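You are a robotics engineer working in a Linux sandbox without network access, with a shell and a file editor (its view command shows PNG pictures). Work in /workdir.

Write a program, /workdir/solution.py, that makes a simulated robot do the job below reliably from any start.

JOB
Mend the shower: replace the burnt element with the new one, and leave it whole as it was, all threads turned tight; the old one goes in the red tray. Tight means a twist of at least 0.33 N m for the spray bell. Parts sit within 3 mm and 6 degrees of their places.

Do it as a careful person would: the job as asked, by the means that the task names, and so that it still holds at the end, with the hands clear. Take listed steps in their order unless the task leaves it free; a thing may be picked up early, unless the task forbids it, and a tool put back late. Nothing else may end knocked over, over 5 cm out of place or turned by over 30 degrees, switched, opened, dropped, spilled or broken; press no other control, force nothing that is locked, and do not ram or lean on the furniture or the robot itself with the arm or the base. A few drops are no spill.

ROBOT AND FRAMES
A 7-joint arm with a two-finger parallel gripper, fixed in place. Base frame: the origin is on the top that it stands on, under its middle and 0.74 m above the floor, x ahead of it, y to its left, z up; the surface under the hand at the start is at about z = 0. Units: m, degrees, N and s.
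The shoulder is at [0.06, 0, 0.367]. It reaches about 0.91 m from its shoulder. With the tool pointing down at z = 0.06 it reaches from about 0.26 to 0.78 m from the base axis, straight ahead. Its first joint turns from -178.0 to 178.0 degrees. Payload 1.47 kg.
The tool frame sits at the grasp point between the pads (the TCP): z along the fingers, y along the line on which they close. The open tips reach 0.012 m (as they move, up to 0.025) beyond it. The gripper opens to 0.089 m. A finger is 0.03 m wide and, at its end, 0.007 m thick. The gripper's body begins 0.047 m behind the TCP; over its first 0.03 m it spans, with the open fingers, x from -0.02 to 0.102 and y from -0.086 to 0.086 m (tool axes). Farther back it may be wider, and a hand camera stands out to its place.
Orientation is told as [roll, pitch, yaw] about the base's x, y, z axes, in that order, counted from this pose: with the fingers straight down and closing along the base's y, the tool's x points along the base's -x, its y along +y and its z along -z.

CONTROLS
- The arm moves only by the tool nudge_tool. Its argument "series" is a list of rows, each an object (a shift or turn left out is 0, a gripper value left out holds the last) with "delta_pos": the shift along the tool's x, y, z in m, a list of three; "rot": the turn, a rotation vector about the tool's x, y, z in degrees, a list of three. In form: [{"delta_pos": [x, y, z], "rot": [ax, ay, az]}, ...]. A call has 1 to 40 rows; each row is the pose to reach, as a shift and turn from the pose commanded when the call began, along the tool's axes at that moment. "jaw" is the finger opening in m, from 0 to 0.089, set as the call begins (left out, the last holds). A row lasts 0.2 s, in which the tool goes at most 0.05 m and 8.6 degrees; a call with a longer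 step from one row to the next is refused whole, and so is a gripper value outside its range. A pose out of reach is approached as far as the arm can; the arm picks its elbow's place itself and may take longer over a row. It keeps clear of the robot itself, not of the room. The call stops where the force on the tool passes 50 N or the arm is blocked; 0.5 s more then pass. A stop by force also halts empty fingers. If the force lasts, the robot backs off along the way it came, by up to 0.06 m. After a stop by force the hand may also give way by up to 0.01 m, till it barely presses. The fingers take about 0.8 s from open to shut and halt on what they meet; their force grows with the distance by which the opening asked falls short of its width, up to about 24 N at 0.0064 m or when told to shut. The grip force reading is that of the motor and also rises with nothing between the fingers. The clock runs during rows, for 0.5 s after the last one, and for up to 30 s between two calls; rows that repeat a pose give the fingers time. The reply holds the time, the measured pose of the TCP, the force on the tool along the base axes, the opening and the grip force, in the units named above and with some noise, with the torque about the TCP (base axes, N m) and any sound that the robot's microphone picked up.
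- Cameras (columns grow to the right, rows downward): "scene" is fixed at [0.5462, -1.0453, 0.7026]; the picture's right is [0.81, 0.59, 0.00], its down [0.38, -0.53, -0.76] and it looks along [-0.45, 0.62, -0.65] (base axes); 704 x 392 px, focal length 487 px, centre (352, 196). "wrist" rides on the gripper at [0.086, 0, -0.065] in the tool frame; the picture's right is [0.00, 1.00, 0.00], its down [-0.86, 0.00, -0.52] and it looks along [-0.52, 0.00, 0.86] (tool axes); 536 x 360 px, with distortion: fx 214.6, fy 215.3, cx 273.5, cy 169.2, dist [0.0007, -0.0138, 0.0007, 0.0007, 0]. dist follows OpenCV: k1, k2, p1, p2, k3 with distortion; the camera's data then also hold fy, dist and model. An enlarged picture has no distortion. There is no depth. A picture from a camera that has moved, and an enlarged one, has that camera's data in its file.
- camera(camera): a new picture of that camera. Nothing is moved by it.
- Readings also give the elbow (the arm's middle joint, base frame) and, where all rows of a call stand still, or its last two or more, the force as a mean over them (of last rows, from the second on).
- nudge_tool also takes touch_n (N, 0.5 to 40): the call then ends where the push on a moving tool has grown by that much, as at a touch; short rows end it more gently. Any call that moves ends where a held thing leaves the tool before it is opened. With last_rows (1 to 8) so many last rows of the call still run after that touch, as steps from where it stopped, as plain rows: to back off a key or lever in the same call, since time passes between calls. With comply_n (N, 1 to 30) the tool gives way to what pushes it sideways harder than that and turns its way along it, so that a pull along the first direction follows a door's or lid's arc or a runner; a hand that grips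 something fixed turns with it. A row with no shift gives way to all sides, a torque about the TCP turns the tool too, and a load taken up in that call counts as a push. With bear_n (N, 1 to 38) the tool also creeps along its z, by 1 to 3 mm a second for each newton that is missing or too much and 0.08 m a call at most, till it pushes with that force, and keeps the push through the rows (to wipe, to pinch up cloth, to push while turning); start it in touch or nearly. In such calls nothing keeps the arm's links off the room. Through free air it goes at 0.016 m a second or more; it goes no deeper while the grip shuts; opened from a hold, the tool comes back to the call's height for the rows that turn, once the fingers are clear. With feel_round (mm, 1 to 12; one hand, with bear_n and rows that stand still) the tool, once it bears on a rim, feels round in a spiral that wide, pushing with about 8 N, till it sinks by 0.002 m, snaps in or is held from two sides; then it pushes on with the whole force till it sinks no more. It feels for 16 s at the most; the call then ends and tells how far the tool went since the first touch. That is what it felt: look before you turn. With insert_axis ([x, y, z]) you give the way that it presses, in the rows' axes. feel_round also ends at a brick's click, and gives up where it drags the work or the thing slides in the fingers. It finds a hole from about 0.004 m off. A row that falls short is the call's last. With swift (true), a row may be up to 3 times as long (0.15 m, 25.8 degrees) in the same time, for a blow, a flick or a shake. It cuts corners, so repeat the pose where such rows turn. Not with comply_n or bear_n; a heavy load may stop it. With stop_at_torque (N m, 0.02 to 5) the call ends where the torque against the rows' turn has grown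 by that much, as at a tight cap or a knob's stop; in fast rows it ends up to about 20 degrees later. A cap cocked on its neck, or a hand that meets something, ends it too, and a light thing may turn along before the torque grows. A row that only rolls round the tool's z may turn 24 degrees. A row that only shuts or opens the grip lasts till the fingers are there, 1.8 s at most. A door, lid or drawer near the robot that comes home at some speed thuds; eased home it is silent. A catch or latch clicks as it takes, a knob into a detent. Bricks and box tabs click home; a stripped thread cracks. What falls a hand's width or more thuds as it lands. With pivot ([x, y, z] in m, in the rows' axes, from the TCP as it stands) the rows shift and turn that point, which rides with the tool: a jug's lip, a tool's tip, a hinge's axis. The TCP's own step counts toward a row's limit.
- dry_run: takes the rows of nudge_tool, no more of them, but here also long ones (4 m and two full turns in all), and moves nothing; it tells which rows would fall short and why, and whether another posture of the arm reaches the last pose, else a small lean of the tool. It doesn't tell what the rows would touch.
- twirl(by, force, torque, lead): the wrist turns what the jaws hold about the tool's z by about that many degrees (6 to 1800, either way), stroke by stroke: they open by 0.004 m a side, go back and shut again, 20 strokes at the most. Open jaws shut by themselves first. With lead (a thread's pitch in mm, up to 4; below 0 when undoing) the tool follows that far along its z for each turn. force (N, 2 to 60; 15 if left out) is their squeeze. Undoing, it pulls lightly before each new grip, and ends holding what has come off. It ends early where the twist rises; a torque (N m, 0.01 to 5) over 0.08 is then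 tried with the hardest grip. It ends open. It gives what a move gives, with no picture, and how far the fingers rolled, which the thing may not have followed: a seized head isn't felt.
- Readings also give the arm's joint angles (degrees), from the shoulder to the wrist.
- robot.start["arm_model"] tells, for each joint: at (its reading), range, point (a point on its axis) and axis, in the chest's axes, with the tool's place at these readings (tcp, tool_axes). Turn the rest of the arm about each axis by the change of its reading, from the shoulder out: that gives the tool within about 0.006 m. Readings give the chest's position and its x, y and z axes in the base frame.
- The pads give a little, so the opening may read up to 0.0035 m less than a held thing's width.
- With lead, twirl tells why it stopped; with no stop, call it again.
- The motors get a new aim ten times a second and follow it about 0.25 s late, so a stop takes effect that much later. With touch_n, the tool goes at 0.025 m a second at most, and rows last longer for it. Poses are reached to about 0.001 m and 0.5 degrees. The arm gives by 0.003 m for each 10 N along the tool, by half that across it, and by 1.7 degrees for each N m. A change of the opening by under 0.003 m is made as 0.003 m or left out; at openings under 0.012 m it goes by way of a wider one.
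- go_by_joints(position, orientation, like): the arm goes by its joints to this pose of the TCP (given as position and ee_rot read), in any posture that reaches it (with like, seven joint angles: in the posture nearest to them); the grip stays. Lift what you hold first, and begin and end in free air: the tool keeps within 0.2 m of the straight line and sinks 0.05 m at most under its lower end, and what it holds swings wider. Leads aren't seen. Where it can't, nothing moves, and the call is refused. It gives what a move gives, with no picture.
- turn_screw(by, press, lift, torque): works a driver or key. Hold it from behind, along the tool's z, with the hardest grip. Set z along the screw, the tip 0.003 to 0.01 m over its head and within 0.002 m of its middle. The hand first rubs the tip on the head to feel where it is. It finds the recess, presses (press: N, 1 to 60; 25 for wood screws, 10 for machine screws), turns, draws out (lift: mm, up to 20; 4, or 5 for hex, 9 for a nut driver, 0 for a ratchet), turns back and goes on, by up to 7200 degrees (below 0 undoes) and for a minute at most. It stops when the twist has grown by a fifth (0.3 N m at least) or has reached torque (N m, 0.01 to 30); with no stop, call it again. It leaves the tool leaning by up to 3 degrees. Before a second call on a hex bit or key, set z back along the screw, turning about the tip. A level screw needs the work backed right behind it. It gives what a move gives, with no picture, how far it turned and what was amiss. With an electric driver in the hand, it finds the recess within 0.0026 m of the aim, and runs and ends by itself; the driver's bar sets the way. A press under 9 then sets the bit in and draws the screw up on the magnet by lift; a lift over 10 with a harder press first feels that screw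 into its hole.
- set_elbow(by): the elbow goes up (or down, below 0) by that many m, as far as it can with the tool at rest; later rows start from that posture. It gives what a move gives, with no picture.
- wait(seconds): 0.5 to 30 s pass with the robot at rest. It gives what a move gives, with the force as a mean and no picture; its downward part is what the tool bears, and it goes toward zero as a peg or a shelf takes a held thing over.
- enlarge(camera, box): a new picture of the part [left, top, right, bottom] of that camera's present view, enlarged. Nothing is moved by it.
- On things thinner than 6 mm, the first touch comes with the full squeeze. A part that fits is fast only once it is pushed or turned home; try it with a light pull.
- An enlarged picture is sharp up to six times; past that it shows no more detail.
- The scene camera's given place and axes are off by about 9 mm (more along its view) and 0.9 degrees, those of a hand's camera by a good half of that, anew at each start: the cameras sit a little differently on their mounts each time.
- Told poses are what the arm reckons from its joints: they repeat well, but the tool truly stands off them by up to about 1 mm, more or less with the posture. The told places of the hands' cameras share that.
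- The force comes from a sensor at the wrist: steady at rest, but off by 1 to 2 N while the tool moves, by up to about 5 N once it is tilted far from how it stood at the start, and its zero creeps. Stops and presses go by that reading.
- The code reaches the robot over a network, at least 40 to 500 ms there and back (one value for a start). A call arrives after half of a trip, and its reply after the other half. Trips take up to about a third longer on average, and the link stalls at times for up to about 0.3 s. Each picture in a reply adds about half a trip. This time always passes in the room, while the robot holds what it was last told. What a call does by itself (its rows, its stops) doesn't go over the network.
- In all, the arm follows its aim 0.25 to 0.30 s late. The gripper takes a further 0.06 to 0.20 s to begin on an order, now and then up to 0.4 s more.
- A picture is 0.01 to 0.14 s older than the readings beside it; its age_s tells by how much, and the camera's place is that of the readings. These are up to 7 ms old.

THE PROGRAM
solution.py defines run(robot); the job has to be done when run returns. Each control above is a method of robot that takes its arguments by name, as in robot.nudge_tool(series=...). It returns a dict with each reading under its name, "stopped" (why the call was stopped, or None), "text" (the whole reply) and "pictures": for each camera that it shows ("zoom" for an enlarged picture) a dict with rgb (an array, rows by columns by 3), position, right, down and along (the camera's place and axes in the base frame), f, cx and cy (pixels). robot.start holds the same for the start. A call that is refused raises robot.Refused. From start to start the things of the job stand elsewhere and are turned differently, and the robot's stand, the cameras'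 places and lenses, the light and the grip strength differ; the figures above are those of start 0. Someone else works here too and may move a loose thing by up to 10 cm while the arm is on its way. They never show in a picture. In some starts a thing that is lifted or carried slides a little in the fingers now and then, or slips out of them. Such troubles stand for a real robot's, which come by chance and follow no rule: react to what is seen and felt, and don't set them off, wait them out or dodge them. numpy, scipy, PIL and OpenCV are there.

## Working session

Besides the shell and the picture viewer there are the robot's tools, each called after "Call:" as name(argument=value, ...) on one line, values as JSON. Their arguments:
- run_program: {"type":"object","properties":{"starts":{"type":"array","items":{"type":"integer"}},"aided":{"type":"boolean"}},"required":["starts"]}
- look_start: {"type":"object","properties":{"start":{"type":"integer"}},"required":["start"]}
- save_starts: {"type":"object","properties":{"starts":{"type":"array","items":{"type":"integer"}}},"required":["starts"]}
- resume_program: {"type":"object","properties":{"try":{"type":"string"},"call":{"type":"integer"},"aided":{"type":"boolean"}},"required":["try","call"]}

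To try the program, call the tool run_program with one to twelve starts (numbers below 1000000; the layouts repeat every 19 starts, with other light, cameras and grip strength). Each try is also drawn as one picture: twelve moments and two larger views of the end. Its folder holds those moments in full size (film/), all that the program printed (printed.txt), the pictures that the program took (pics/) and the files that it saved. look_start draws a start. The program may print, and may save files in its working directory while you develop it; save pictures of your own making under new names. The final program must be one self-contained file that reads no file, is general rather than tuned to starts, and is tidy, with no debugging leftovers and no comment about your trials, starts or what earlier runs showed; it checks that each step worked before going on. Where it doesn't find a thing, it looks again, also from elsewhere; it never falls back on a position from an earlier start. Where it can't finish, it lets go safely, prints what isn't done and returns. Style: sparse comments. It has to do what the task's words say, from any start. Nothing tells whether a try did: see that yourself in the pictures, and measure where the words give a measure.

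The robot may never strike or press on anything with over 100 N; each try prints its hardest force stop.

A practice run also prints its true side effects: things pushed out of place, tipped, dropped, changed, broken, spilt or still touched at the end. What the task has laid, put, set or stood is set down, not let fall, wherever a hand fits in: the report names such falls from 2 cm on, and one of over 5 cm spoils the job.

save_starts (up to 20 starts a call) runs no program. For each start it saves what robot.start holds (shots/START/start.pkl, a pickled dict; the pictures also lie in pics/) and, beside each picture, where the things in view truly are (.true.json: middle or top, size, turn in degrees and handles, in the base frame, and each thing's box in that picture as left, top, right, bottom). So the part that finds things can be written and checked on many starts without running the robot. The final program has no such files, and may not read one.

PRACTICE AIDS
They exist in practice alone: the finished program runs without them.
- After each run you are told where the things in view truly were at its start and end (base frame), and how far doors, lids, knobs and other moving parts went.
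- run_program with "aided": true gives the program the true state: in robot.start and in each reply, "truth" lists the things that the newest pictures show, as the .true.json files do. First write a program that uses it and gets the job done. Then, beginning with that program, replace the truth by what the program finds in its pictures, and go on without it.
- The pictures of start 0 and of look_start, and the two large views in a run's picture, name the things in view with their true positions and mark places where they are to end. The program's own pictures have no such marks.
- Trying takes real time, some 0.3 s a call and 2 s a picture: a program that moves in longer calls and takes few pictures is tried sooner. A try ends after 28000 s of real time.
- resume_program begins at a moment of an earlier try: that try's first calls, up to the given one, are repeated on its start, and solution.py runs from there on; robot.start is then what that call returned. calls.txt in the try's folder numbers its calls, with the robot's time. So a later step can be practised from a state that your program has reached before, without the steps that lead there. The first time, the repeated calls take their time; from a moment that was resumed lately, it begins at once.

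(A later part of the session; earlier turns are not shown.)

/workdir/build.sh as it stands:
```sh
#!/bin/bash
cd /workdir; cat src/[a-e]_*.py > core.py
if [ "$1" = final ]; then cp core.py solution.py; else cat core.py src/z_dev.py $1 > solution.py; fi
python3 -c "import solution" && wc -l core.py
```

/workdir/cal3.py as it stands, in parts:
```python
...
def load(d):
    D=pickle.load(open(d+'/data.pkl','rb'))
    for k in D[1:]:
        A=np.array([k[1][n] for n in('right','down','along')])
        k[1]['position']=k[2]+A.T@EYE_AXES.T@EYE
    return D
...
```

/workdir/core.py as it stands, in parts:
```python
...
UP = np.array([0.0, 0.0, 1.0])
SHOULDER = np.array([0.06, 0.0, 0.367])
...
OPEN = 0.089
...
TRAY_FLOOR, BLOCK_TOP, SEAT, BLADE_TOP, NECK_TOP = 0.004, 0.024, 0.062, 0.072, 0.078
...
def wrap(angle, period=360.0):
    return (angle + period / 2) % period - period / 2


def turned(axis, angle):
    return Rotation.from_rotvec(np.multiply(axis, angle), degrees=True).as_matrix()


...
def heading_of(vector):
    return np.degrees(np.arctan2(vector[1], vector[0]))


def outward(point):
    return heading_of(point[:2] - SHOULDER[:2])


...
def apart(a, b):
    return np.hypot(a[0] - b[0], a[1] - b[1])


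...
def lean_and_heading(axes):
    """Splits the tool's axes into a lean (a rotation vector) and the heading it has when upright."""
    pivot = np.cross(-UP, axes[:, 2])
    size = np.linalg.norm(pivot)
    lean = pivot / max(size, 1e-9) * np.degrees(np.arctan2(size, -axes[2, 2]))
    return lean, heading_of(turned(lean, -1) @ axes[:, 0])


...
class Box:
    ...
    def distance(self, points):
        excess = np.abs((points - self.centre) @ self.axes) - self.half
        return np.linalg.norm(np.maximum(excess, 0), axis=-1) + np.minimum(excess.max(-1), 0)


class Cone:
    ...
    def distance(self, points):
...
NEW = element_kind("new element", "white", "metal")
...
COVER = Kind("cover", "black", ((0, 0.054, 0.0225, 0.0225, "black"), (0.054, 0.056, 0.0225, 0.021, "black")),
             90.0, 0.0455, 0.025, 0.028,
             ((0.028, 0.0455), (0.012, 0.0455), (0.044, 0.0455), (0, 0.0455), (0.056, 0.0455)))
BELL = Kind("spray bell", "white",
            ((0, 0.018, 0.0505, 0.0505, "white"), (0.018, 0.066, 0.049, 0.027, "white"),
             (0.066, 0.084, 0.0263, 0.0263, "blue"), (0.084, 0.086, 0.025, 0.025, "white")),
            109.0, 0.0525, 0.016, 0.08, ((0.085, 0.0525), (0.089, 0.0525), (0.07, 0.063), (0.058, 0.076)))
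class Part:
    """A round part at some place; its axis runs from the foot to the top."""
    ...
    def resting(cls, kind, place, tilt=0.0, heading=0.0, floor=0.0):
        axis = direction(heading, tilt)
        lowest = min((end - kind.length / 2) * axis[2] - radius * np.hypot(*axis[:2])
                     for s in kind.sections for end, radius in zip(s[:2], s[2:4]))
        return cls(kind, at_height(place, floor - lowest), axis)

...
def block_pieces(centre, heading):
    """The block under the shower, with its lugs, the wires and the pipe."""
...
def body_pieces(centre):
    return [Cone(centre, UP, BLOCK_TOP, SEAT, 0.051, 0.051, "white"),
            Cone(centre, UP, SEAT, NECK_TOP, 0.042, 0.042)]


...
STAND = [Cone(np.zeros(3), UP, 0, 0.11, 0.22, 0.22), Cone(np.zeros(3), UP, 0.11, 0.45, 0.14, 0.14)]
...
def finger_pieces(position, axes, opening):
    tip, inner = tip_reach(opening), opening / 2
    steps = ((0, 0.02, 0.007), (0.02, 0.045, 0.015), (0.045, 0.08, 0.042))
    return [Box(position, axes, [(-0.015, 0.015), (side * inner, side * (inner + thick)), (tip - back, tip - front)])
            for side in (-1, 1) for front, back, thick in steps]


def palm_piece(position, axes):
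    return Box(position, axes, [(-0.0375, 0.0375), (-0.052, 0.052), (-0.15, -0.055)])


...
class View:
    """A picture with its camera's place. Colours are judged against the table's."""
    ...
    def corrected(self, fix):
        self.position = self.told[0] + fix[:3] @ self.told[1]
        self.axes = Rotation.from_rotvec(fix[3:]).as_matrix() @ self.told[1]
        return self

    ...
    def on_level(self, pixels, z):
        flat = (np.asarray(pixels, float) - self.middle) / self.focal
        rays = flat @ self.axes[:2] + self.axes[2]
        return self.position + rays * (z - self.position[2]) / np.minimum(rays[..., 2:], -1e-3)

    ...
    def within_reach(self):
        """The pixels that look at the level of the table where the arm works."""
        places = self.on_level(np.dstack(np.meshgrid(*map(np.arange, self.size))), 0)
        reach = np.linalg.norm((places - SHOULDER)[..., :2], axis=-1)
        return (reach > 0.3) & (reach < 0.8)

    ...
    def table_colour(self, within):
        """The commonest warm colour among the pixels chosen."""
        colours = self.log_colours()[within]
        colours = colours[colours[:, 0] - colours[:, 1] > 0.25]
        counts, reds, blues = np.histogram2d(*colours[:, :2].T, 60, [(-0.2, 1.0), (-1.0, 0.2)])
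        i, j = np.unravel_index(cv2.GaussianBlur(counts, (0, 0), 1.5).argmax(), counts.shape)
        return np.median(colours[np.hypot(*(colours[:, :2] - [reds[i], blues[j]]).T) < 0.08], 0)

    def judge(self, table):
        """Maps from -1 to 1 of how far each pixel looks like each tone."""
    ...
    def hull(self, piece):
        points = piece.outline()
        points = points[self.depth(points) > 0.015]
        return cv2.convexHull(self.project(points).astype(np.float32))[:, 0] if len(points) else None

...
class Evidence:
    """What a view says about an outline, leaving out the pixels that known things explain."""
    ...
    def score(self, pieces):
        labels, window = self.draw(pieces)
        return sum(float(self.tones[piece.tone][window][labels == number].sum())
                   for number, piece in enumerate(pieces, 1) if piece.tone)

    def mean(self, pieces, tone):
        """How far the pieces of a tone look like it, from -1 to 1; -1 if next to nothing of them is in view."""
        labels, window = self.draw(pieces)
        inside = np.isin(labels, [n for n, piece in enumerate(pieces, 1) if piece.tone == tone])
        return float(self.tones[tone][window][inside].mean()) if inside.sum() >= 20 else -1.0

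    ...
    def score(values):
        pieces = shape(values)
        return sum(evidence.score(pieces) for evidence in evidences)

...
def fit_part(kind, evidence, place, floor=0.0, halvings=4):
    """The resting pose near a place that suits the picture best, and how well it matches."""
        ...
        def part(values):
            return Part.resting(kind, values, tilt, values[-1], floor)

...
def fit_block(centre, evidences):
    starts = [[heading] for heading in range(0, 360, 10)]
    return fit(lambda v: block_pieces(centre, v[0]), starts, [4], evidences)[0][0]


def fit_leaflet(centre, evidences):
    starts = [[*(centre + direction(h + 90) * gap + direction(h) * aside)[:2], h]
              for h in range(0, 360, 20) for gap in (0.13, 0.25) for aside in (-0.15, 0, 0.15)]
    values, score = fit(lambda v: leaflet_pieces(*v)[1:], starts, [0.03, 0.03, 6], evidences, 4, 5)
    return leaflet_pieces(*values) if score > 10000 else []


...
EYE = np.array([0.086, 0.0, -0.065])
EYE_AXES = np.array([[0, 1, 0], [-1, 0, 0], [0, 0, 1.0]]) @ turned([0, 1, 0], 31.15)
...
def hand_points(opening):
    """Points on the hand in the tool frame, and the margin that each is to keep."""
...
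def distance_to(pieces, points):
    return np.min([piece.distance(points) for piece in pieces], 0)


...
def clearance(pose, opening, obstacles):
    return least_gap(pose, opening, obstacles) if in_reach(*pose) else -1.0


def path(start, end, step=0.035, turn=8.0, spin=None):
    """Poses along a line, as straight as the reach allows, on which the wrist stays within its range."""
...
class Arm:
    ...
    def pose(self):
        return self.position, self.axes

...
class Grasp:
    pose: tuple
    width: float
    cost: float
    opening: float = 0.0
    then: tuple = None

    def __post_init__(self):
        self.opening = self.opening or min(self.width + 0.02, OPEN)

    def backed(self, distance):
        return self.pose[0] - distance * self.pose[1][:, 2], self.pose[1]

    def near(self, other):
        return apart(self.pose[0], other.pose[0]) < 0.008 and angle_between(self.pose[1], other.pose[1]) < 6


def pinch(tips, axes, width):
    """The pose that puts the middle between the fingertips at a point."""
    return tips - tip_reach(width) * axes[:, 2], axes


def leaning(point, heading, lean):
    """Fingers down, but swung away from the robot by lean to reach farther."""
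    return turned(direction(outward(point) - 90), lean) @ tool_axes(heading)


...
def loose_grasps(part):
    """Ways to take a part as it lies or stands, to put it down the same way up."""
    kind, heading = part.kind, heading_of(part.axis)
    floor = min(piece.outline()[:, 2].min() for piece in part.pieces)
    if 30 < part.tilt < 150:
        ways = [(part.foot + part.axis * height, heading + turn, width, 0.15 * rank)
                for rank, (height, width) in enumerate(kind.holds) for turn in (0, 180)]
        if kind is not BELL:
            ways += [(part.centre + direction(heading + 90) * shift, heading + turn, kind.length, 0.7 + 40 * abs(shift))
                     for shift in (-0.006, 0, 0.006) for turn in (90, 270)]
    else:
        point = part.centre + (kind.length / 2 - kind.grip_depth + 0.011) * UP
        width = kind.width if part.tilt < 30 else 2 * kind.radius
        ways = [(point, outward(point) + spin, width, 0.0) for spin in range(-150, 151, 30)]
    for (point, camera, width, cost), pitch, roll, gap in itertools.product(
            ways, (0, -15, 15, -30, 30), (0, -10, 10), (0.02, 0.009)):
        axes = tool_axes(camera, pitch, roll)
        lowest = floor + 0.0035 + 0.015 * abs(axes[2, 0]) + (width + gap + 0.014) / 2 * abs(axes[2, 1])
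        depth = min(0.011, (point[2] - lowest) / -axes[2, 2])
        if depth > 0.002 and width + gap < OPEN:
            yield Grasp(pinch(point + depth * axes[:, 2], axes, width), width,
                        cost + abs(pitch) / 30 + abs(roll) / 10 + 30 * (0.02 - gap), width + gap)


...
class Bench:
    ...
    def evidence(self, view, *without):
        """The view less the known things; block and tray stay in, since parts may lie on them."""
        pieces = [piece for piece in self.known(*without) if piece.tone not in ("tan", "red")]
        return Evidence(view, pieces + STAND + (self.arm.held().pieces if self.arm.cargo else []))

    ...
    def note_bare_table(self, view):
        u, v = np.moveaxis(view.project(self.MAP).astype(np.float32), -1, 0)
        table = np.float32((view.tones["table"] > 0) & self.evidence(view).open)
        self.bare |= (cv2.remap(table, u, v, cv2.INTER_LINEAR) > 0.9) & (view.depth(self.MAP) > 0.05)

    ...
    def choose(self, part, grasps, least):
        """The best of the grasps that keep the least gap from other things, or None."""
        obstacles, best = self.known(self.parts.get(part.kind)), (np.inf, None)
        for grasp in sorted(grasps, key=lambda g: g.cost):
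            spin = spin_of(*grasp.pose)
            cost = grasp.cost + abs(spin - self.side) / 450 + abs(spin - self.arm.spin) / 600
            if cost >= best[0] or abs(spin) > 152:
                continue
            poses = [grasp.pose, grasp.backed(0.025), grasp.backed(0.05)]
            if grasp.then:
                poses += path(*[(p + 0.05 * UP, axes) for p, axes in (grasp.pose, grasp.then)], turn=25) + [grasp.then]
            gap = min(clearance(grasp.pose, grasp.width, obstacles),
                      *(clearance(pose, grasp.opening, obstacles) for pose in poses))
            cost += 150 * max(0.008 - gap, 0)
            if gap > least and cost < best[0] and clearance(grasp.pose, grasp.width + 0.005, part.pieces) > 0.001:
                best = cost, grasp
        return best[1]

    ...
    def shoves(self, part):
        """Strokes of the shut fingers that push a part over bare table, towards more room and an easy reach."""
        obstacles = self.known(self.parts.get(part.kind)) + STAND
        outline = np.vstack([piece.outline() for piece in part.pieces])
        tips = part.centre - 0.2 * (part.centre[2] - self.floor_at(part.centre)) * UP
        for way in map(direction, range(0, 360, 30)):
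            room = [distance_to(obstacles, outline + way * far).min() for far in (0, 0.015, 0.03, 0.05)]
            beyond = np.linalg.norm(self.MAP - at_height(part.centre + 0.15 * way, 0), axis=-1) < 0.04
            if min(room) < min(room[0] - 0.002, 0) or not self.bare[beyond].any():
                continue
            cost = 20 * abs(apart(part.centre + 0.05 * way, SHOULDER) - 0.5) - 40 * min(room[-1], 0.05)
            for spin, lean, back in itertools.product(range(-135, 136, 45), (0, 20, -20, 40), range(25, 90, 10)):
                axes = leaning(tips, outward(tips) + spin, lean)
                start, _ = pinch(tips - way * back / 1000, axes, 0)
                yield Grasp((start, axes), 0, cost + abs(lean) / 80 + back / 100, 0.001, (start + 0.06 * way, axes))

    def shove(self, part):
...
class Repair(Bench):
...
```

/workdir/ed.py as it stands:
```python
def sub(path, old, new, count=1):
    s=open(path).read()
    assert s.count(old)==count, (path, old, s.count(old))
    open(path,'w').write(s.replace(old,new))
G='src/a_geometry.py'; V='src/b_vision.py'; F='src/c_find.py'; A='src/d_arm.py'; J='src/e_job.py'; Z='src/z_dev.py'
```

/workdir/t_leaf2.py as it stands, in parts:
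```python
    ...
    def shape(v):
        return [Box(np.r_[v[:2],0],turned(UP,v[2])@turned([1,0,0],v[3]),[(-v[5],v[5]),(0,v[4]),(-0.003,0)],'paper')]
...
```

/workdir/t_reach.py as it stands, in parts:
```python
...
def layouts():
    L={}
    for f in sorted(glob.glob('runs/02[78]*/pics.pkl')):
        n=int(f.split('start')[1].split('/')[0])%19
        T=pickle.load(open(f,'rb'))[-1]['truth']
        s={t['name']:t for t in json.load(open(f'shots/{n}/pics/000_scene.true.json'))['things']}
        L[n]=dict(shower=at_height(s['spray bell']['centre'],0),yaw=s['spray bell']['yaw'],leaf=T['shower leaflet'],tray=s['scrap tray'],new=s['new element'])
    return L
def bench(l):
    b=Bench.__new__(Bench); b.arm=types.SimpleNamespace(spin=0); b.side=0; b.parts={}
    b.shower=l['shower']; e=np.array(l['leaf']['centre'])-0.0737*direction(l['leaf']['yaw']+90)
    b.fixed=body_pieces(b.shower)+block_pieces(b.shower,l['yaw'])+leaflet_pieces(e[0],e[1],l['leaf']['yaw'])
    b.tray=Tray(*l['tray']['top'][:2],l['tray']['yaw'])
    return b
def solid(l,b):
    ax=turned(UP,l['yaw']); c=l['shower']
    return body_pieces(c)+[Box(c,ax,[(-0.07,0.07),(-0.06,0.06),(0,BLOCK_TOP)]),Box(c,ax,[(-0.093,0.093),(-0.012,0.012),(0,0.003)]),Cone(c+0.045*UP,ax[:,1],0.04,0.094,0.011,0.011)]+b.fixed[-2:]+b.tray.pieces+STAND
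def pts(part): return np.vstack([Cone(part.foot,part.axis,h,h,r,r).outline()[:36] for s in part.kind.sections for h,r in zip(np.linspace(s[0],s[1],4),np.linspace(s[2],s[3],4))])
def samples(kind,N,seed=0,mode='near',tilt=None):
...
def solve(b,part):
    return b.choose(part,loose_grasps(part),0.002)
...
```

View /workdir/runs/036_start3009/film.png

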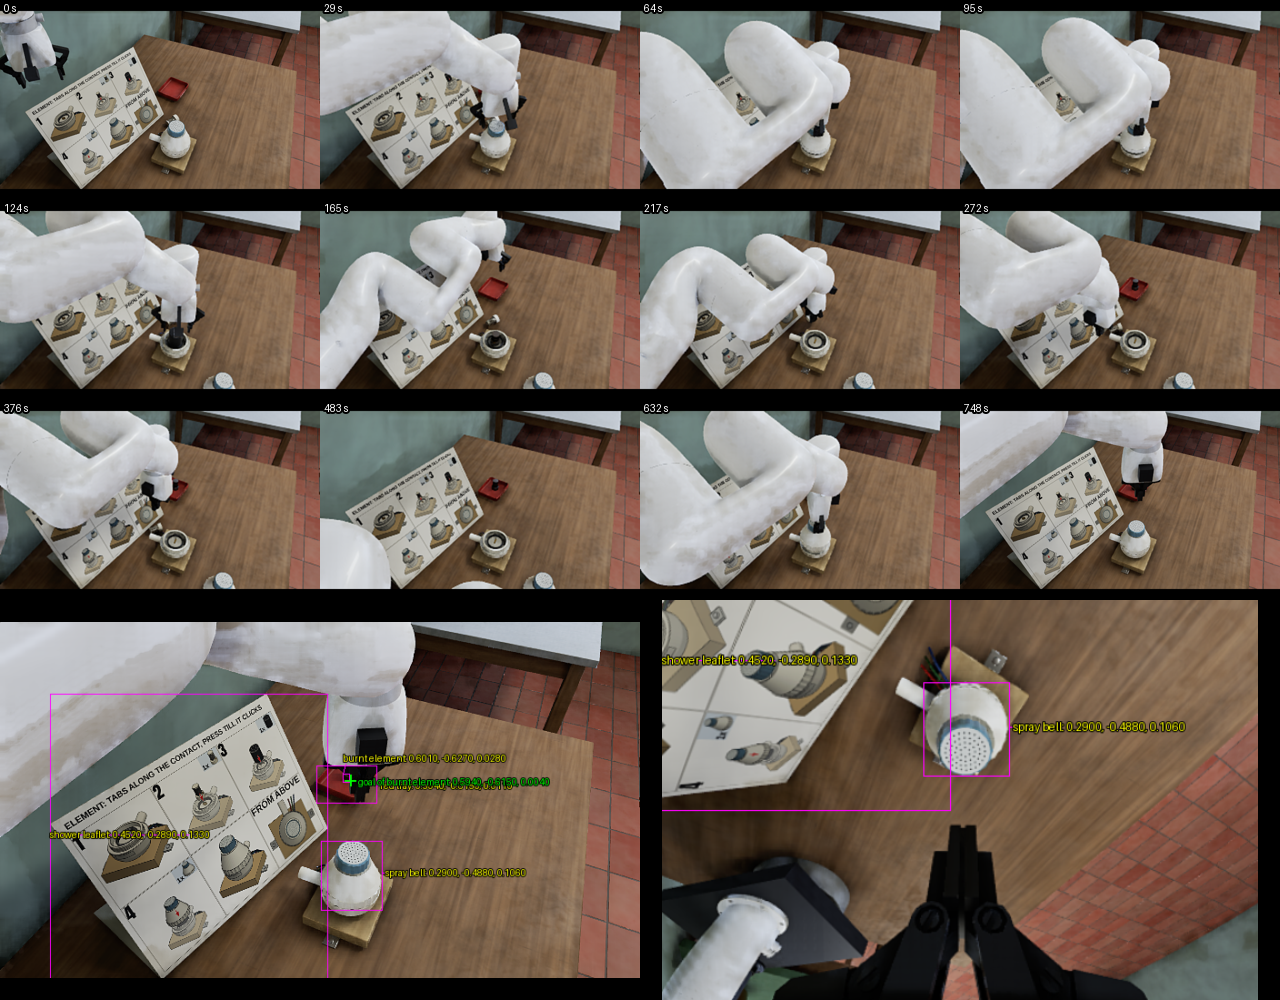

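```bash
cd /workdir; ls runs/036_start3009 runs/036_start3009/film; cat runs/036_start3009/printed.txt | tail -20; sed -n 1,6p runs/036_start3009/calls.txt | cut -c1-260; tail -22 runs/036_start3009/calls.txt | cut -c1-260; ls runs/036_start3009/pics | grep png | tr '\n' ' '
```

```text
runs/036_start3009:
calls.txt
film
film.png
pics
printed.txt
solution.py

runs/036_start3009/film:
00_0s.png
01_29s.png
02_64s.png
03_95s.png
04_124s.png
05_165s.png
06_217s.png
07_272s.png
08_376s.png
09_483s.png
10_632s.png
11_748s.png
Setback: the cover slipped out of the fingers.
Setback: the new element slipped out of the fingers.
Setback: the hand can't get at the new element.
Setback: the hand can't get at the new element.
Setback: the hand can't get at the new element.
Setback: the hand can't get at the new element.
Setback: the hand can't get at the new element.
Setback: the hand can't get at the new element.
Setback: the hand can't get at the new element.
Setback: the hand can't get at the new element.
The shower is mended.
1 3.1 s nudge_tool
2 4.2 s nudge_tool
3 4.4 s enlarge
4 5.7 s nudge_tool
5 5.8 s enlarge
6 6.1 s enlarge
310 711.6 s nudge_tool
311 712.7 s nudge_tool
312 714.7 s nudge_tool
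313 715.8 s nudge_tool
314 724.7 s nudge_tool
315 725.8 s nudge_tool
316 728.1 s nudge_tool
317 729.2 s nudge_tool
318 731.0 s nudge_tool
319 732.1 s nudge_tool
320 733.2 s nudge_tool
321 734.3 s nudge_tool
322 735.3 s nudge_tool
323 736.4 s nudge_tool
324 737.5 s nudge_tool
325 738.8 s nudge_tool
326 740.3 s nudge_tool
327 741.6 s nudge_tool
328 743.2 s nudge_tool
329 744.9 s nudge_tool
330 746.0 s nudge_tool
331 747.7 s nudge_tool
000_scene.png 000_wrist.png 003_zoom.png 006_zoom.png 007_zoom.png 009_zoom.png 010_zoom.png 013_zoom.png 014_zoom.png 016_zoom.png 019_zoom.png 021_zoom.png 076_zoom.png 097_zoom.png 098_zoom.png 101_zoom.png 116_zoom.png 122_zoom.png 124_zoom.png 128_zoom.png 129_zoom.png 131_zoom.png 143_zoom.png 144_zoom.png 153_zoom.png 154_zoom.png 164_zoom.png 165_zoom.png 173_zoom.png 174_zoom.png 183_zoom.png 184_zoom.png 193_zoom.png 194_zoom.png 202_zoom.png 203_zoom.png 212_zoom.png 213_zoom.png 222_zoom.png 223_zoom.png 226_zoom.png 237_zoom.png 240_zoom.png 241_zoom.png 243_zoom.png 256_zoom.png 259_zoom.png 260_zoom.png 262_zoom.png 270_zoom.png 291_zoom.png 292_zoom.png 294_zoom.png 301_zoom.png 313_zoom.png 314_zoom.png 316_zoom.png 323_zoom.png 
```

```bash
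cd /workdir && python3 - <<'EOF'
from PIL import Image, ImageDraw
ns=[128,131,143,153,164,173,183,193,202,212,222,226]
W,H=420,282
im=Image.new('RGB',(W*4,H*3))
for i,n in enumerate(ns):
    p=Image.open(f'runs/036_start3009/pics/{n:03d}_zoom.png').convert('RGB').resize((W,H)); ImageDraw.Draw(p).text((4,4),str(n),fill='yellow'); im.paste(p,(i%4*W,i//4*H))
im.save('v/a.png')
EOF
sed -n 125,228p runs/036_start3009/calls.txt | awk '{printf "%s:%s:%s ", $1,$2,substr($4,1,3)}'
```

```text
125:257.3:enl 126:257.7:enl 127:269.5:nud 128:272.2:nud 129:276.9:nud 130:279.2:nud 131:280.5:nud 132:282.8:nud 133:284.4:nud 134:284.6:enl 135:285.1:enl 136:296.4:nud 137:300.3:nud 138:302.9:nud 139:304.2:nud 140:308.1:nud 141:309.9:nud 142:310.1:enl 143:310.6:enl 144:321.8:nud 145:323.9:nud 146:328.6:nud 147:330.9:nud 148:332.2:nud 149:335.1:nud 150:336.8:nud 151:337.0:enl 152:337.4:enl 153:349.2:nud 154:351.9:nud 155:356.6:nud 156:358.8:nud 157:360.1:nud 158:362.4:nud 159:364.0:nud 160:364.2:enl 161:364.6:enl 162:375.6:nud 163:379.5:nud 164:384.4:nud 165:385.7:nud 166:389.8:nud 167:391.7:nud 168:391.9:enl 169:392.3:enl 170:398.1:nud 171:400.0:nud 172:404.7:nud 173:409.6:nud 174:410.9:nud 175:413.8:nud 176:415.5:nud 177:415.6:enl 178:416.4:enl 179:432.9:nud 180:435.6:nud 181:440.2:nud 182:445.1:nud 183:446.4:nud 184:448.3:nud 185:450.0:nud 186:450.1:enl 187:450.6:enl 188:457.5:nud 189:457.7:enl 190:459.3:nud 191:460.4:nud 192:463.3:nud 193:465.1:nud 194:466.6:nud 195:476.4:nud 196:479.6:nud 197:480.9:nud 198:482.8:nud 199:482.9:enl 200:486.5:nud 201:487.8:nud 202:487.9:enl 203:488.7:enl 204:495.1:nud 205:495.2:enl 206:497.1:nud 207:498.1:nud 208:501.0:nud 209:502.8:nud 210:504.3:nud 211:505.6:nud 212:508.9:nud 213:510.0:nud 214:513.8:nud 215:515.1:nud 216:517.0:nud 217:517.1:enl 218:523.1:nud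 219:524.6:nud 220:524.8:enl 221:525.6:enl 222:528.8:nud 223:529.0:enl 224:530.9:nud 225:531.9:nud 226:534.8:nud 227:536.1:nud 228:537.6:nud 
```

View /workdir/v/a.png

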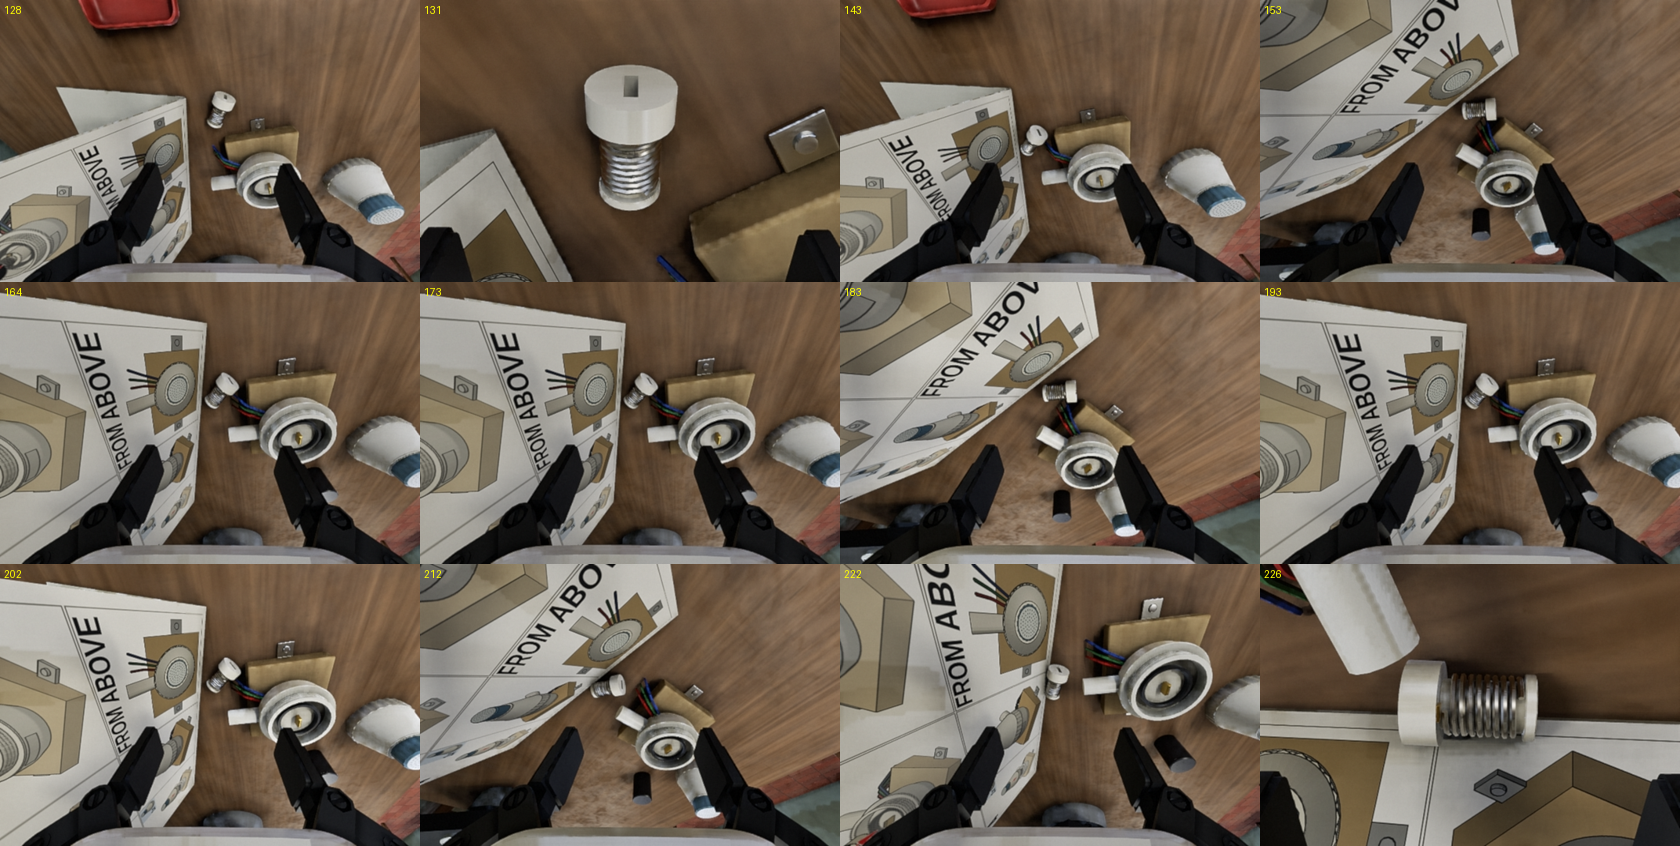

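```bash
cd /workdir && cat > hook_state.py <<'EOF'

_shove = Repair.shove
def _sh(s, part):
    n = _ST['n']
    def pc(p): return (type(p).__name__, dict(vars(p)))
    _pickle.dump(dict(fixed=[pc(p) for p in s.fixed], tray=s.tray and (s.tray.centre, s.tray.axes), shower=s.shower, bare=s.bare, side=s.side, spin=s.arm.spin,
                      parts={k.name: (p.centre, p.axis) for k, p in s.parts.items()}, part=(part.kind.name, part.centre, part.axis)), open(f'shove{n}.pkl', 'wb'))
    return _shove(s, part)
Repair.shove = _sh
EOF
./build.sh hook_state.py
```

```text
1583 core.py
```

Call:
run_program(starts=[3009], aided=true)

```text
start 3009: the program ran to its end; ended at 491 s after 249 calls; force stops 0; side effects: none; picture: runs/037_start3009/film.png
truly, at the start (base frame, m): new element middle [0.419, -0.535, 0.015], turned 103.0 degrees; spray bell middle [0.29, -0.488, 0.105], turned -45.0 degrees; scrap tray top [0.594, -0.615, 0.004], turned -52.0 degrees; shower leaflet middle [0.452, -0.289, 0.133], turned -61.0 degrees
truly, at the end (base frame, m): spray bell middle [0.29, -0.488, 0.106], turned -134.0 degrees; burnt element middle [0.603, -0.631, 0.028], turned -45.0 degrees; scrap tray top [0.594, -0.615, 0.004], turned -52.0 degrees; shower leaflet middle [0.452, -0.289, 0.133], turned -61.0 degrees; red tray middle [0.594, -0.615, 0.011], turned -52.0 degrees
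The shower is mended.
```

```bash
cd /workdir && cat > t_3009.py <<'EOF'
from t_reach import *
from PIL import Image
R='runs/036_start3009/pics/'
def vw(n,fix=np.zeros(6)):
    j=json.load(open(R+f'{n:03d}_zoom.json')); j['rgb']=np.array(Image.open(R+f'{n:03d}_zoom.png').convert('RGB'))
    axes=np.array([j[k] for k in ('right','down','along')],float)
    return j,axes
if __name__=='__main__':
    j,a=vw(131); print({k:v for k,v in j.items() if k!='rgb'})
    for n in (3,6,7,9,10,13,14,16,19,21): j,a=vw(n); print(n,j['f'],j['rgb'].shape,np.round(j['position'],3))
EOF
python3 t_3009.py; grep -n "fit_leaflet\|calibrate" runs/037_start3009/log.txt | head
```

```text
{'position': [0.4376, -0.61, 0.1444], 'right': [-0.9724, -0.2332, 0.0001], 'down': [-0.1997, 0.8333, 0.5155], 'along': [-0.1203, 0.5013, -0.8568], 'f': 511.4, 'cx': 273.2, 'cy': 172.1, 'age_s': 0.03}
3 184.2 (357, 536, 3) [ 0.216 -0.479  0.396]
6 1127.7 (357, 536, 3) [ 0.21  -0.481  0.396]
7 184.2 (357, 536, 3) [ 0.21  -0.481  0.396]
9 1145.1 (357, 536, 3) [ 0.334 -0.565  0.396]
10 184.2 (357, 536, 3) [ 0.334 -0.565  0.396]
13 1145.1 (357, 536, 3) [ 0.344 -0.416  0.395]
14 184.2 (357, 536, 3) [ 0.344 -0.416  0.395]
16 595.2 (357, 536, 3) [ 0.34  -0.417  0.25 ]
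19 598.1 (357, 536, 3) [ 0.328 -0.566  0.251]
21 590.4 (357, 536, 3) [ 0.205 -0.481  0.25 ]
28:<< calibrate ([ 0.0006 -0.0036 -0.0009 -0.0004 -0.      0.    ],[ 0.2901 -0.4882  0.148 ])
44:<< calibrate ([ 0.002  -0.0024 -0.0011 -0.0046  0.0047  0.0022],[ 0.2901 -0.4882  0.148 ])
```

```bash
cd /workdir && cat > t_3009b.py <<'EOF'
from t_3009 import *
fix=np.array([0.002,-0.0024,-0.0011,-0.0046,0.0047,0.0022])
def view(n,table=None,opening=OPEN):
    j,axes=vw(n); tool=(EYE_AXES.T@axes).T; eye=np.array(j['position']); pos=eye-tool@EYE
    v=View(j,eye,axes,finger_pieces(pos,tool,opening)+[palm_piece(pos,tool)]).corrected(fix)
    return v if table is None else v.judge(table)
v=view(3); table=v.table_colour(v.within_reach())
L=layouts(); l=L[3009%19]; bt=bench(l)
b=bench(l); b.arm=types.SimpleNamespace(spin=0,cargo=None); b.shower=np.array([0.2901,-0.4882,0]); b.tray=None
views=[view(n,table) for n in (7,10,14)]
b.fixed=body_pieces(b.shower); b.parts={BELL:Part.resting(BELL,b.shower,floor=SEAT)}
h=fit_block(b.shower,[b.evidence(v) for v in views]); b.fixed+=block_pieces(b.shower,h)
b.fixed+=fit_leaflet(b.shower,[b.evidence(v) for v in views]); b.tray=bt.tray
b.bare=np.zeros(b.MAP.shape[:2],bool)
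for v in views: b.note_bare_table(v)
b.parts={}
bt.bare=b.bare; bt.arm=b.arm
def get(n):
    v=view(n,table); ev=b.evidence(v); place=v.on_level(v.middle*0+v.size/2,0.015)
    return fit_part(NEW,ev,place)
if __name__=='__main__':
    print('block',h,l['yaw'],'leaf',b.fixed[-1].centre,heading_of(b.fixed[-1].axes[:,0]),'true',bt.fixed[-1].centre,heading_of(bt.fixed[-1].axes[:,0]))
    for n in (131,144,154,165,174,184,194,203,213,223):
        p,m=get(n); g=b.choose(p,loose_grasps(p),0.002); gt=bt.choose(p,loose_grasps(p),0.002)
        s=b.choose(p,b.shoves(p),0.002)
        print(n,np.round(p.centre*1000),'t%.0f h%.0f m%.2f'%(p.tilt,heading_of(p.axis),m),'grasp',bool(g),'true',bool(gt),'shove',s and '%.0f back %.0f lean %.0f'%(heading_of(s.then[0]-s.pose[0]),1000*apart(s.pose[0],p.centre),np.linalg.norm(lean_and_heading(s.pose[1])[0])))
EOF
python3 t_3009b.py
```

```text
block 314.5 -45.0 leaf [ 0.43579579 -0.30165974  0.13221498] -60.500000000000014 true [ 0.45313962 -0.2883683   0.13221498] -61.0
131 [ 420. -535.   15.] t96 h102 m0.90 grasp True true True shove 90 back 45 lean 0
144 [ 405. -459.   15.] t96 h90 m0.79 grasp False true True shove -60 back 85 lean 0
154 [ 405. -458.   15.] t96 h88 m0.81 grasp False true True shove -60 back 85 lean 0
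165 [ 404. -459.   15.] t96 h90 m0.78 grasp False true True shove -60 back 85 lean 0
174 [ 405. -459.   15.] t96 h90 m0.79 grasp False true True shove -60 back 85 lean 0
184 [ 405. -458.   15.] t96 h88 m0.81 grasp False true True shove -60 back 85 lean 0
194 [ 405. -459.   15.] t96 h90 m0.80 grasp False true True shove -60 back 85 lean 0
203 [ 401. -459.   15.] t96 h87 m0.75 grasp False true True shove 120 back 45 lean 0
213 [ 387. -405.   15.] t96 h98 m0.84 grasp False true True shove 120 back 85 lean 0
223 [ 383. -388.   15.] t96 h114 m0.67 grasp True true True shove 120 back 45 lean 0
```

```bash
cd /workdir && cat > t_3009c.py <<'EOF'
from t_3009b import *
out=[]
for n in (7,10,14,143,164,222):
    v=view(n,table); im=v.rgb.copy()
    for bb,c in ((b,(255,0,0)),(bt,(0,255,0))):
        hh=v.hull(bb.fixed[-1])
        if hh is not None: cv2.polylines(im,[np.round(hh).astype(np.int32)],True,c,1)
    out.append(im[:357,:536])
for n in (7,10,14):
    v=view(n,table); out.append(np.dstack([np.uint8((b.evidence(v).tones['paper']*0+v.tones['paper']+1)*127)]*3)[:357,:536])
Image.fromarray(np.vstack([np.hstack(out[i:i+3]) for i in (0,3,6)])).save('v/a.png')
ev=[Evidence(v,body_pieces(b.shower)+Part.resting(BELL,b.shower,floor=SEAT).pieces+STAND) for v in views]
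print([e.score(b.fixed[-1:]) for e in ev],[e.score(bt.fixed[-1:]) for e in ev])
EOF
python3 t_3009c.py
```

```text
[32642.078125, 42812.0625, 5065.0498046875] [29632.810546875, 40228.65625, 2939.7998046875]
```

View /workdir/v/a.png

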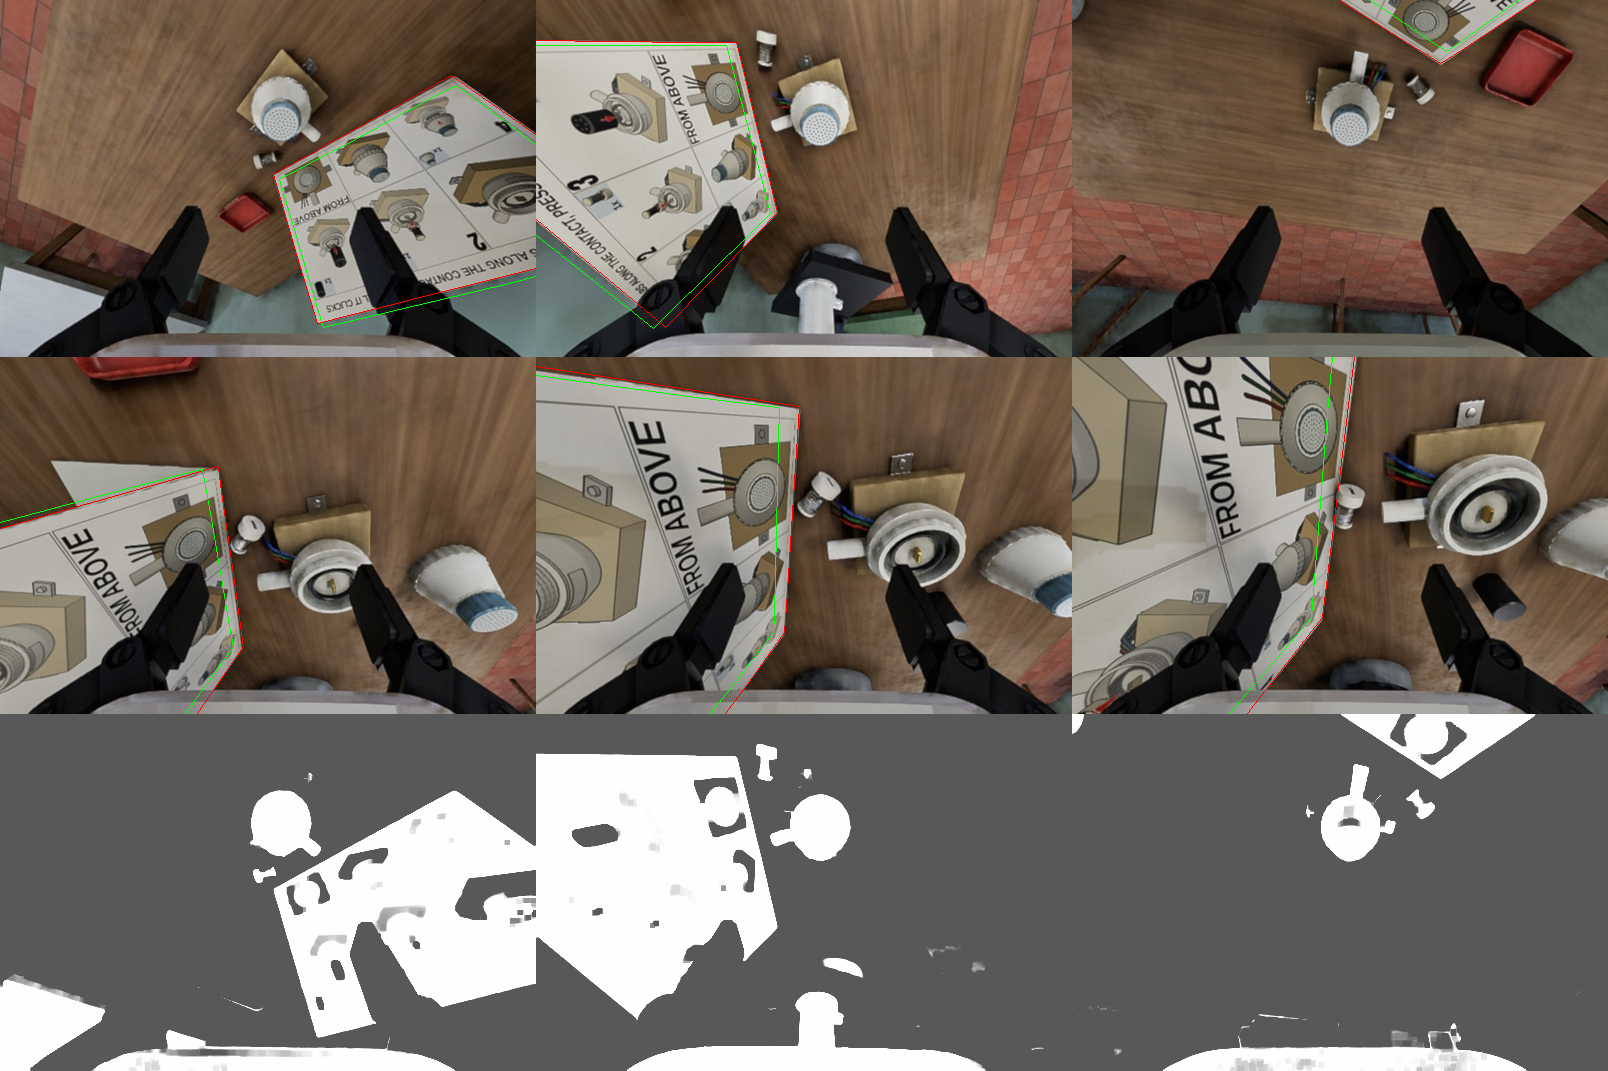

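```bash
cd /workdir && sed -i 's/-0.0737\*direction/-0.0952*direction/' t_reach.py && python3 t_3009b.py | head -3 && cat t_r3.py && nproc && time python3 t_reach.py
```

```text
block 314.5 -45.0 leaf [ 0.43579579 -0.30165974  0.13221498] -60.500000000000014 true [ 0.4343353  -0.2987917   0.13221498] -61.0
131 [ 420. -535.   15.] t96 h102 m0.90 grasp True true True shove 90 back 45 lean 0
144 [ 405. -459.   15.] t96 h90 m0.79 grasp False true False shove -60 back 85 lean 0
from t_reach import *
for kind,mode,N in ((NEW,'near',400),(NEW,'start',400),(COVER,'near',150),(BELL,'near',120)):
    L,S=samples(kind,N,1,mode); bad=[]; t0=time.time()
    for n,p,t,h in S:
        b=bench(L[n]); part=Part.resting(kind,p,t,h)
        if not solve(b,part): bad.append((n,b,part))
    print(kind.name,mode,len(bad),'/',N,flush=True)
    for n,b,part in bad:
        b.bare=np.ones(b.MAP.shape[:2],bool)
        loc=(part.centre-b.shower)@turned(UP,L[n]['yaw'])
        out=[f"L{n}({loc[0]*1e3:.0f},{loc[1]*1e3:.0f},h{wrap(heading_of(part.axis)-L[n]['yaw']):.0f},leaf{b.fixed[-1].distance(part.centre)*1e3:.0f},r{apart(part.centre,SHOULDER):.2f})"]
        for k in range(4):
            t0=time.time(); g=b.choose(part,b.shoves(part),0.002)
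            if not g: out.append('NONE'); break
            w=g.then[0]-g.pose[0]; out.append('%.0f(%.1fs)'%(wrap(heading_of(w)-L[n]['yaw']),time.time()-t0))
            part=Part(kind,part.centre+w*0.8,part.axis)
            if solve(b,part): out.append('ok'); break
        print('  ',*out,flush=True)
2
new element near 5 / 150 29s L10(6,84,h-30,leaf83) L8(-80,119,h-2,leaf12) L3(-77,88,h-19,leaf44) L2(-156,-8,h-111,leaf239) L11(-63,126,h20,leaf23)
new element start 2 / 150 17s L8(358,-138,h-142,leaf373) L8(332,-121,h-89,leaf350)
cover near 1 / 80 7s L2(-156,-8,h-111,leaf239)
spray bell near 18 / 80 19s L2(-143,-111,h129,leaf342) L12(171,54,h141,leaf62) L1(74,170,h-178,leaf48) L1(47,115,h-54,leaf94) L15(122,-73,h78,leaf227) L7(-183,-8,h162,leaf205) L1(29,148,h-174,leaf64) L8(-119,94,h-3,leaf56) L13(-123,-91,h137,leaf243) L16(154,123,h163,leaf54) L10(142,66,h-14,leaf90) L11(-123,-76,h148,leaf217) L6(128,-26,h74,leaf177) L11(-86,-100,h115,leaf244) L10(-182,-53,h-171,leaf246) L18(-75,115,h173,leaf61) L2(111,68,h-150,leaf137) L5(-192,-50,h111,leaf253)
real	1m15.219s
user	1m13.631s
sys	0m0.119s
```

```bash
cd /workdir && cat > t_r4.py <<'EOF'
import sys
from t_reach import *
def pushed(b,l,part,g):
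    """crude: the part goes along with the fingers once they touch it; the stroke ends at a fixed thing."""
    way=g.then[0]-g.pose[0]; n=int(np.linalg.norm(way)/0.002); step=way/n
    hard=solid(l,b)+b.fixed[4:6]; P,_=hand_points(0.001)
    for i in range(1,n+1):
        pos=g.pose[0]+step*i; H=pos+P@g.pose[1].T
        if distance_to(hard,H).min()<0: break
        if distance_to(part.pieces,H).min()<0:
            nxt=Part(part.kind,part.centre+step,part.axis)
            if distance_to(solid(l,b),pts(nxt)).min()<-0.002: break
            part=nxt
    return part
def study(kind,mode,N,seed=1,verbose=True):
    L,S=samples(kind,N,seed,mode); bad=[]; t0=time.time(); lost=0
    for n,p,t,h in S:
        b=bench(L[n]); part=Part.resting(kind,p,t,h)
        if not solve(b,part): bad.append((n,b,part))
    T=[]
    for n,b,part in bad:
        b.bare=np.ones(b.MAP.shape[:2],bool)
        loc=(part.centre-b.shower)@turned(UP,L[n]['yaw'])
        out=[f"L{n}({loc[0]*1e3:.0f},{loc[1]*1e3:.0f},h{wrap(heading_of(part.axis)-L[n]['yaw']):.0f},leaf{b.fixed[-1].distance(part.centre)*1e3:.0f},r{apart(part.centre,SHOULDER):.2f})"]
        for k in range(6):
            t1=time.time(); g=b.choose(part,b.shoves(part),0.002); T.append(time.time()-t1)
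            if not g: out.append('NONE'); break
            new=pushed(b,L[n],part,g); out.append('%.0f:%.0f'%(wrap(heading_of(g.then[0]-g.pose[0])-L[n]['yaw']),1000*apart(new.centre,part.centre))); part=new
            if solve(b,part): out.append('ok'); break
        if out[-1]!='ok':
            lost+=1
            if verbose: print('  ',*out,flush=True)
    print(kind.name,mode,'no grasp',len(bad),'lost',lost,'of',N,'plan %.1fs max %.1fs'%(np.mean(T or [0]),max(T or [0])),flush=True)
if __name__=='__main__':
    for k in sys.argv[2] if len(sys.argv)>2 else 'abcd':
        study(*{'a':(NEW,'near',500),'b':(NEW,'start',400),'c':(COVER,'near',200),'d':(BELL,'near',100)}[k])
EOF
(python3 t_r4.py x ab > /tmp/r1.txt &  python3 t_r4.py x cd > /tmp/r2.txt; wait); cat /tmp/r1.txt /tmp/r2.txt
```

```text
   L8(-36,81,h-6,leaf56,r0.39) 30:0 30:0 30:0 30:0 30:0 30:0
   L13(40,89,h35,leaf63,r0.41) 165:12 NONE
   L11(6,125,h145,leaf30,r0.36) 15:0 15:0 15:0 15:0 15:0 15:0
   L2(-154,51,h-111,leaf180,r0.22) NONE
   L13(4,89,h142,leaf61,r0.37) NONE
new element near no grasp 9 lost 5 of 500 plan 3.7s max 11.8s
   L8(263,-51,h-6,leaf263,r0.71) -120:0 -120:0 -120:0 -120:0 -120:0 -120:0
   L8(362,-141,h-82,leaf377,r0.84) -90:22 -60:14 NONE
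   L8(369,-93,h-175,leaf333,r0.83) -120:56 -120:58 60:50 -120:58 60:50 -120:48
new element start no grasp 5 lost 3 of 400 plan 5.2s max 11.9s
   L11(-111,111,h-171,leaf36,r0.25) NONE
cover near no grasp 2 lost 1 of 200 plan 1.4s max 2.3s
   L14(76,141,h70,leaf54,r0.48) 15:56 -165:58 15:56 -165:58 15:56 -165:58
spray bell near no grasp 16 lost 1 of 100 plan 2.3s max 5.5s
```

```bash
cd /workdir && cat > /tmp/e2.py <<'EOF'
from ed import *
sub(J, '''ways, (0, -15, 15, -30, 30), (0, -10, 10), (0.02, 0.009)):''', '''ways, (0, -15, 15, -30, 30), (0, -10, 10, -20, 20), (0.02, 0.009)):''')
sub(J, '''    then: tuple = None
''', '''    then: tuple = None      # the pose that the hand goes on to
    lift: float = 0.05      # on its way there
''')
sub(J, '''                poses += path(*[(p + 0.05 * UP, axes) for p, axes in (grasp.pose, grasp.then)], turn=25) + [grasp.then]
''', '''                ends = [(position + grasp.lift * UP, axes) for position, axes in (grasp.pose, grasp.then)]
                poses += path(*ends, 0.016, 25) + [grasp.then]
''')
sub(J, '''            for spin, lean, back in itertools.product(range(-135, 136, 45), (0, 20, -20, 40), range(25, 90, 10)):
                axes = leaning(tips, outward(tips) + spin, lean)
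                start, _ = pinch(tips - way * back / 1000, axes, 0)
                yield Grasp((start, axes), 0, cost + abs(lean) / 80 + back / 100, 0.001, (start + 0.06 * way, axes))
''', '''            for spin, lean in itertools.product(range(-150, 151, 30), (0, 20, -20, 40)):
                level, axes = pinch(tips, leaning(tips, outward(tips) + spin, lean), 0)
                starts = [(level - back * way, axes) for back in np.arange(0.02, 0.1, 0.005)]
                if start := next((pose for pose in starts if clearance(pose, 0.005, part.pieces) > 0.003), None):
                    for length in (0.06, 0.03):
                        yield Grasp(start, 0, cost + abs(lean) / 80 - 20 * length, 0.001,
                                    (start[0] + length * way, axes), 0)
''')
EOF
python3 /tmp/e2.py && ./build.sh && (python3 t_r4.py x ab > /tmp/r1.txt &  python3 t_r4.py x cd > /tmp/r2.txt; wait); cat /tmp/r1.txt /tmp/r2.txt; python3 t_3009b.py
```

```text
1588 core.py
   L8(-36,81,h-6,leaf56,r0.39) NONE
   L13(40,89,h35,leaf63,r0.41) NONE
   L2(-154,51,h-111,leaf180,r0.22) NONE
   L13(4,89,h142,leaf61,r0.37) NONE
   L15(-21,99,h31,leaf30,r0.40) 15:24 -165:22 15:24 -165:22 15:24 -165:22
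new element near no grasp 8 lost 5 of 500 plan 2.7s max 6.8s
   L8(263,-51,h-6,leaf263,r0.71) NONE
   L8(362,-141,h-82,leaf377,r0.84) -90:24 NONE
   L8(369,-93,h-175,leaf333,r0.83) -120:52 -120:52 60:54 -120:52 60:54 -120:52
new element start no grasp 5 lost 3 of 400 plan 0.7s max 3.6s
cover near no grasp 1 lost 0 of 200 plan 0.5s max 0.5s
spray bell near no grasp 16 lost 0 of 100 plan 1.9s max 3.7s
block 314.5 -45.0 leaf [ 0.43579579 -0.30165974  0.13221498] -60.500000000000014 true [ 0.4343353  -0.2987917   0.13221498] -61.0
131 [ 420. -535.   15.] t96 h102 m0.90 grasp True true True shove 90 back 50 lean 0
144 [ 405. -459.   15.] t96 h90 m0.79 grasp False true False shove -60 back 42 lean 20
154 [ 405. -458.   15.] t96 h88 m0.81 grasp False true False shove -60 back 42 lean 20
165 [ 404. -459.   15.] t96 h90 m0.78 grasp False true False shove -60 back 42 lean 20
174 [ 405. -459.   15.] t96 h90 m0.79 grasp False true False shove -60 back 42 lean 20
184 [ 405. -458.   15.] t96 h88 m0.81 grasp False true False shove -60 back 42 lean 20
194 [ 405. -459.   15.] t96 h90 m0.80 grasp False true False shove -60 back 42 lean 20
203 [ 401. -459.   15.] t96 h87 m0.75 grasp False true False shove 120 back 50 lean 0
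213 [ 387. -405.   15.] t96 h98 m0.84 grasp False true False shove 120 back 48 lean 20
223 [ 383. -388.   15.] t96 h114 m0.67 grasp True true True shove 120 back 45 lean 0
```

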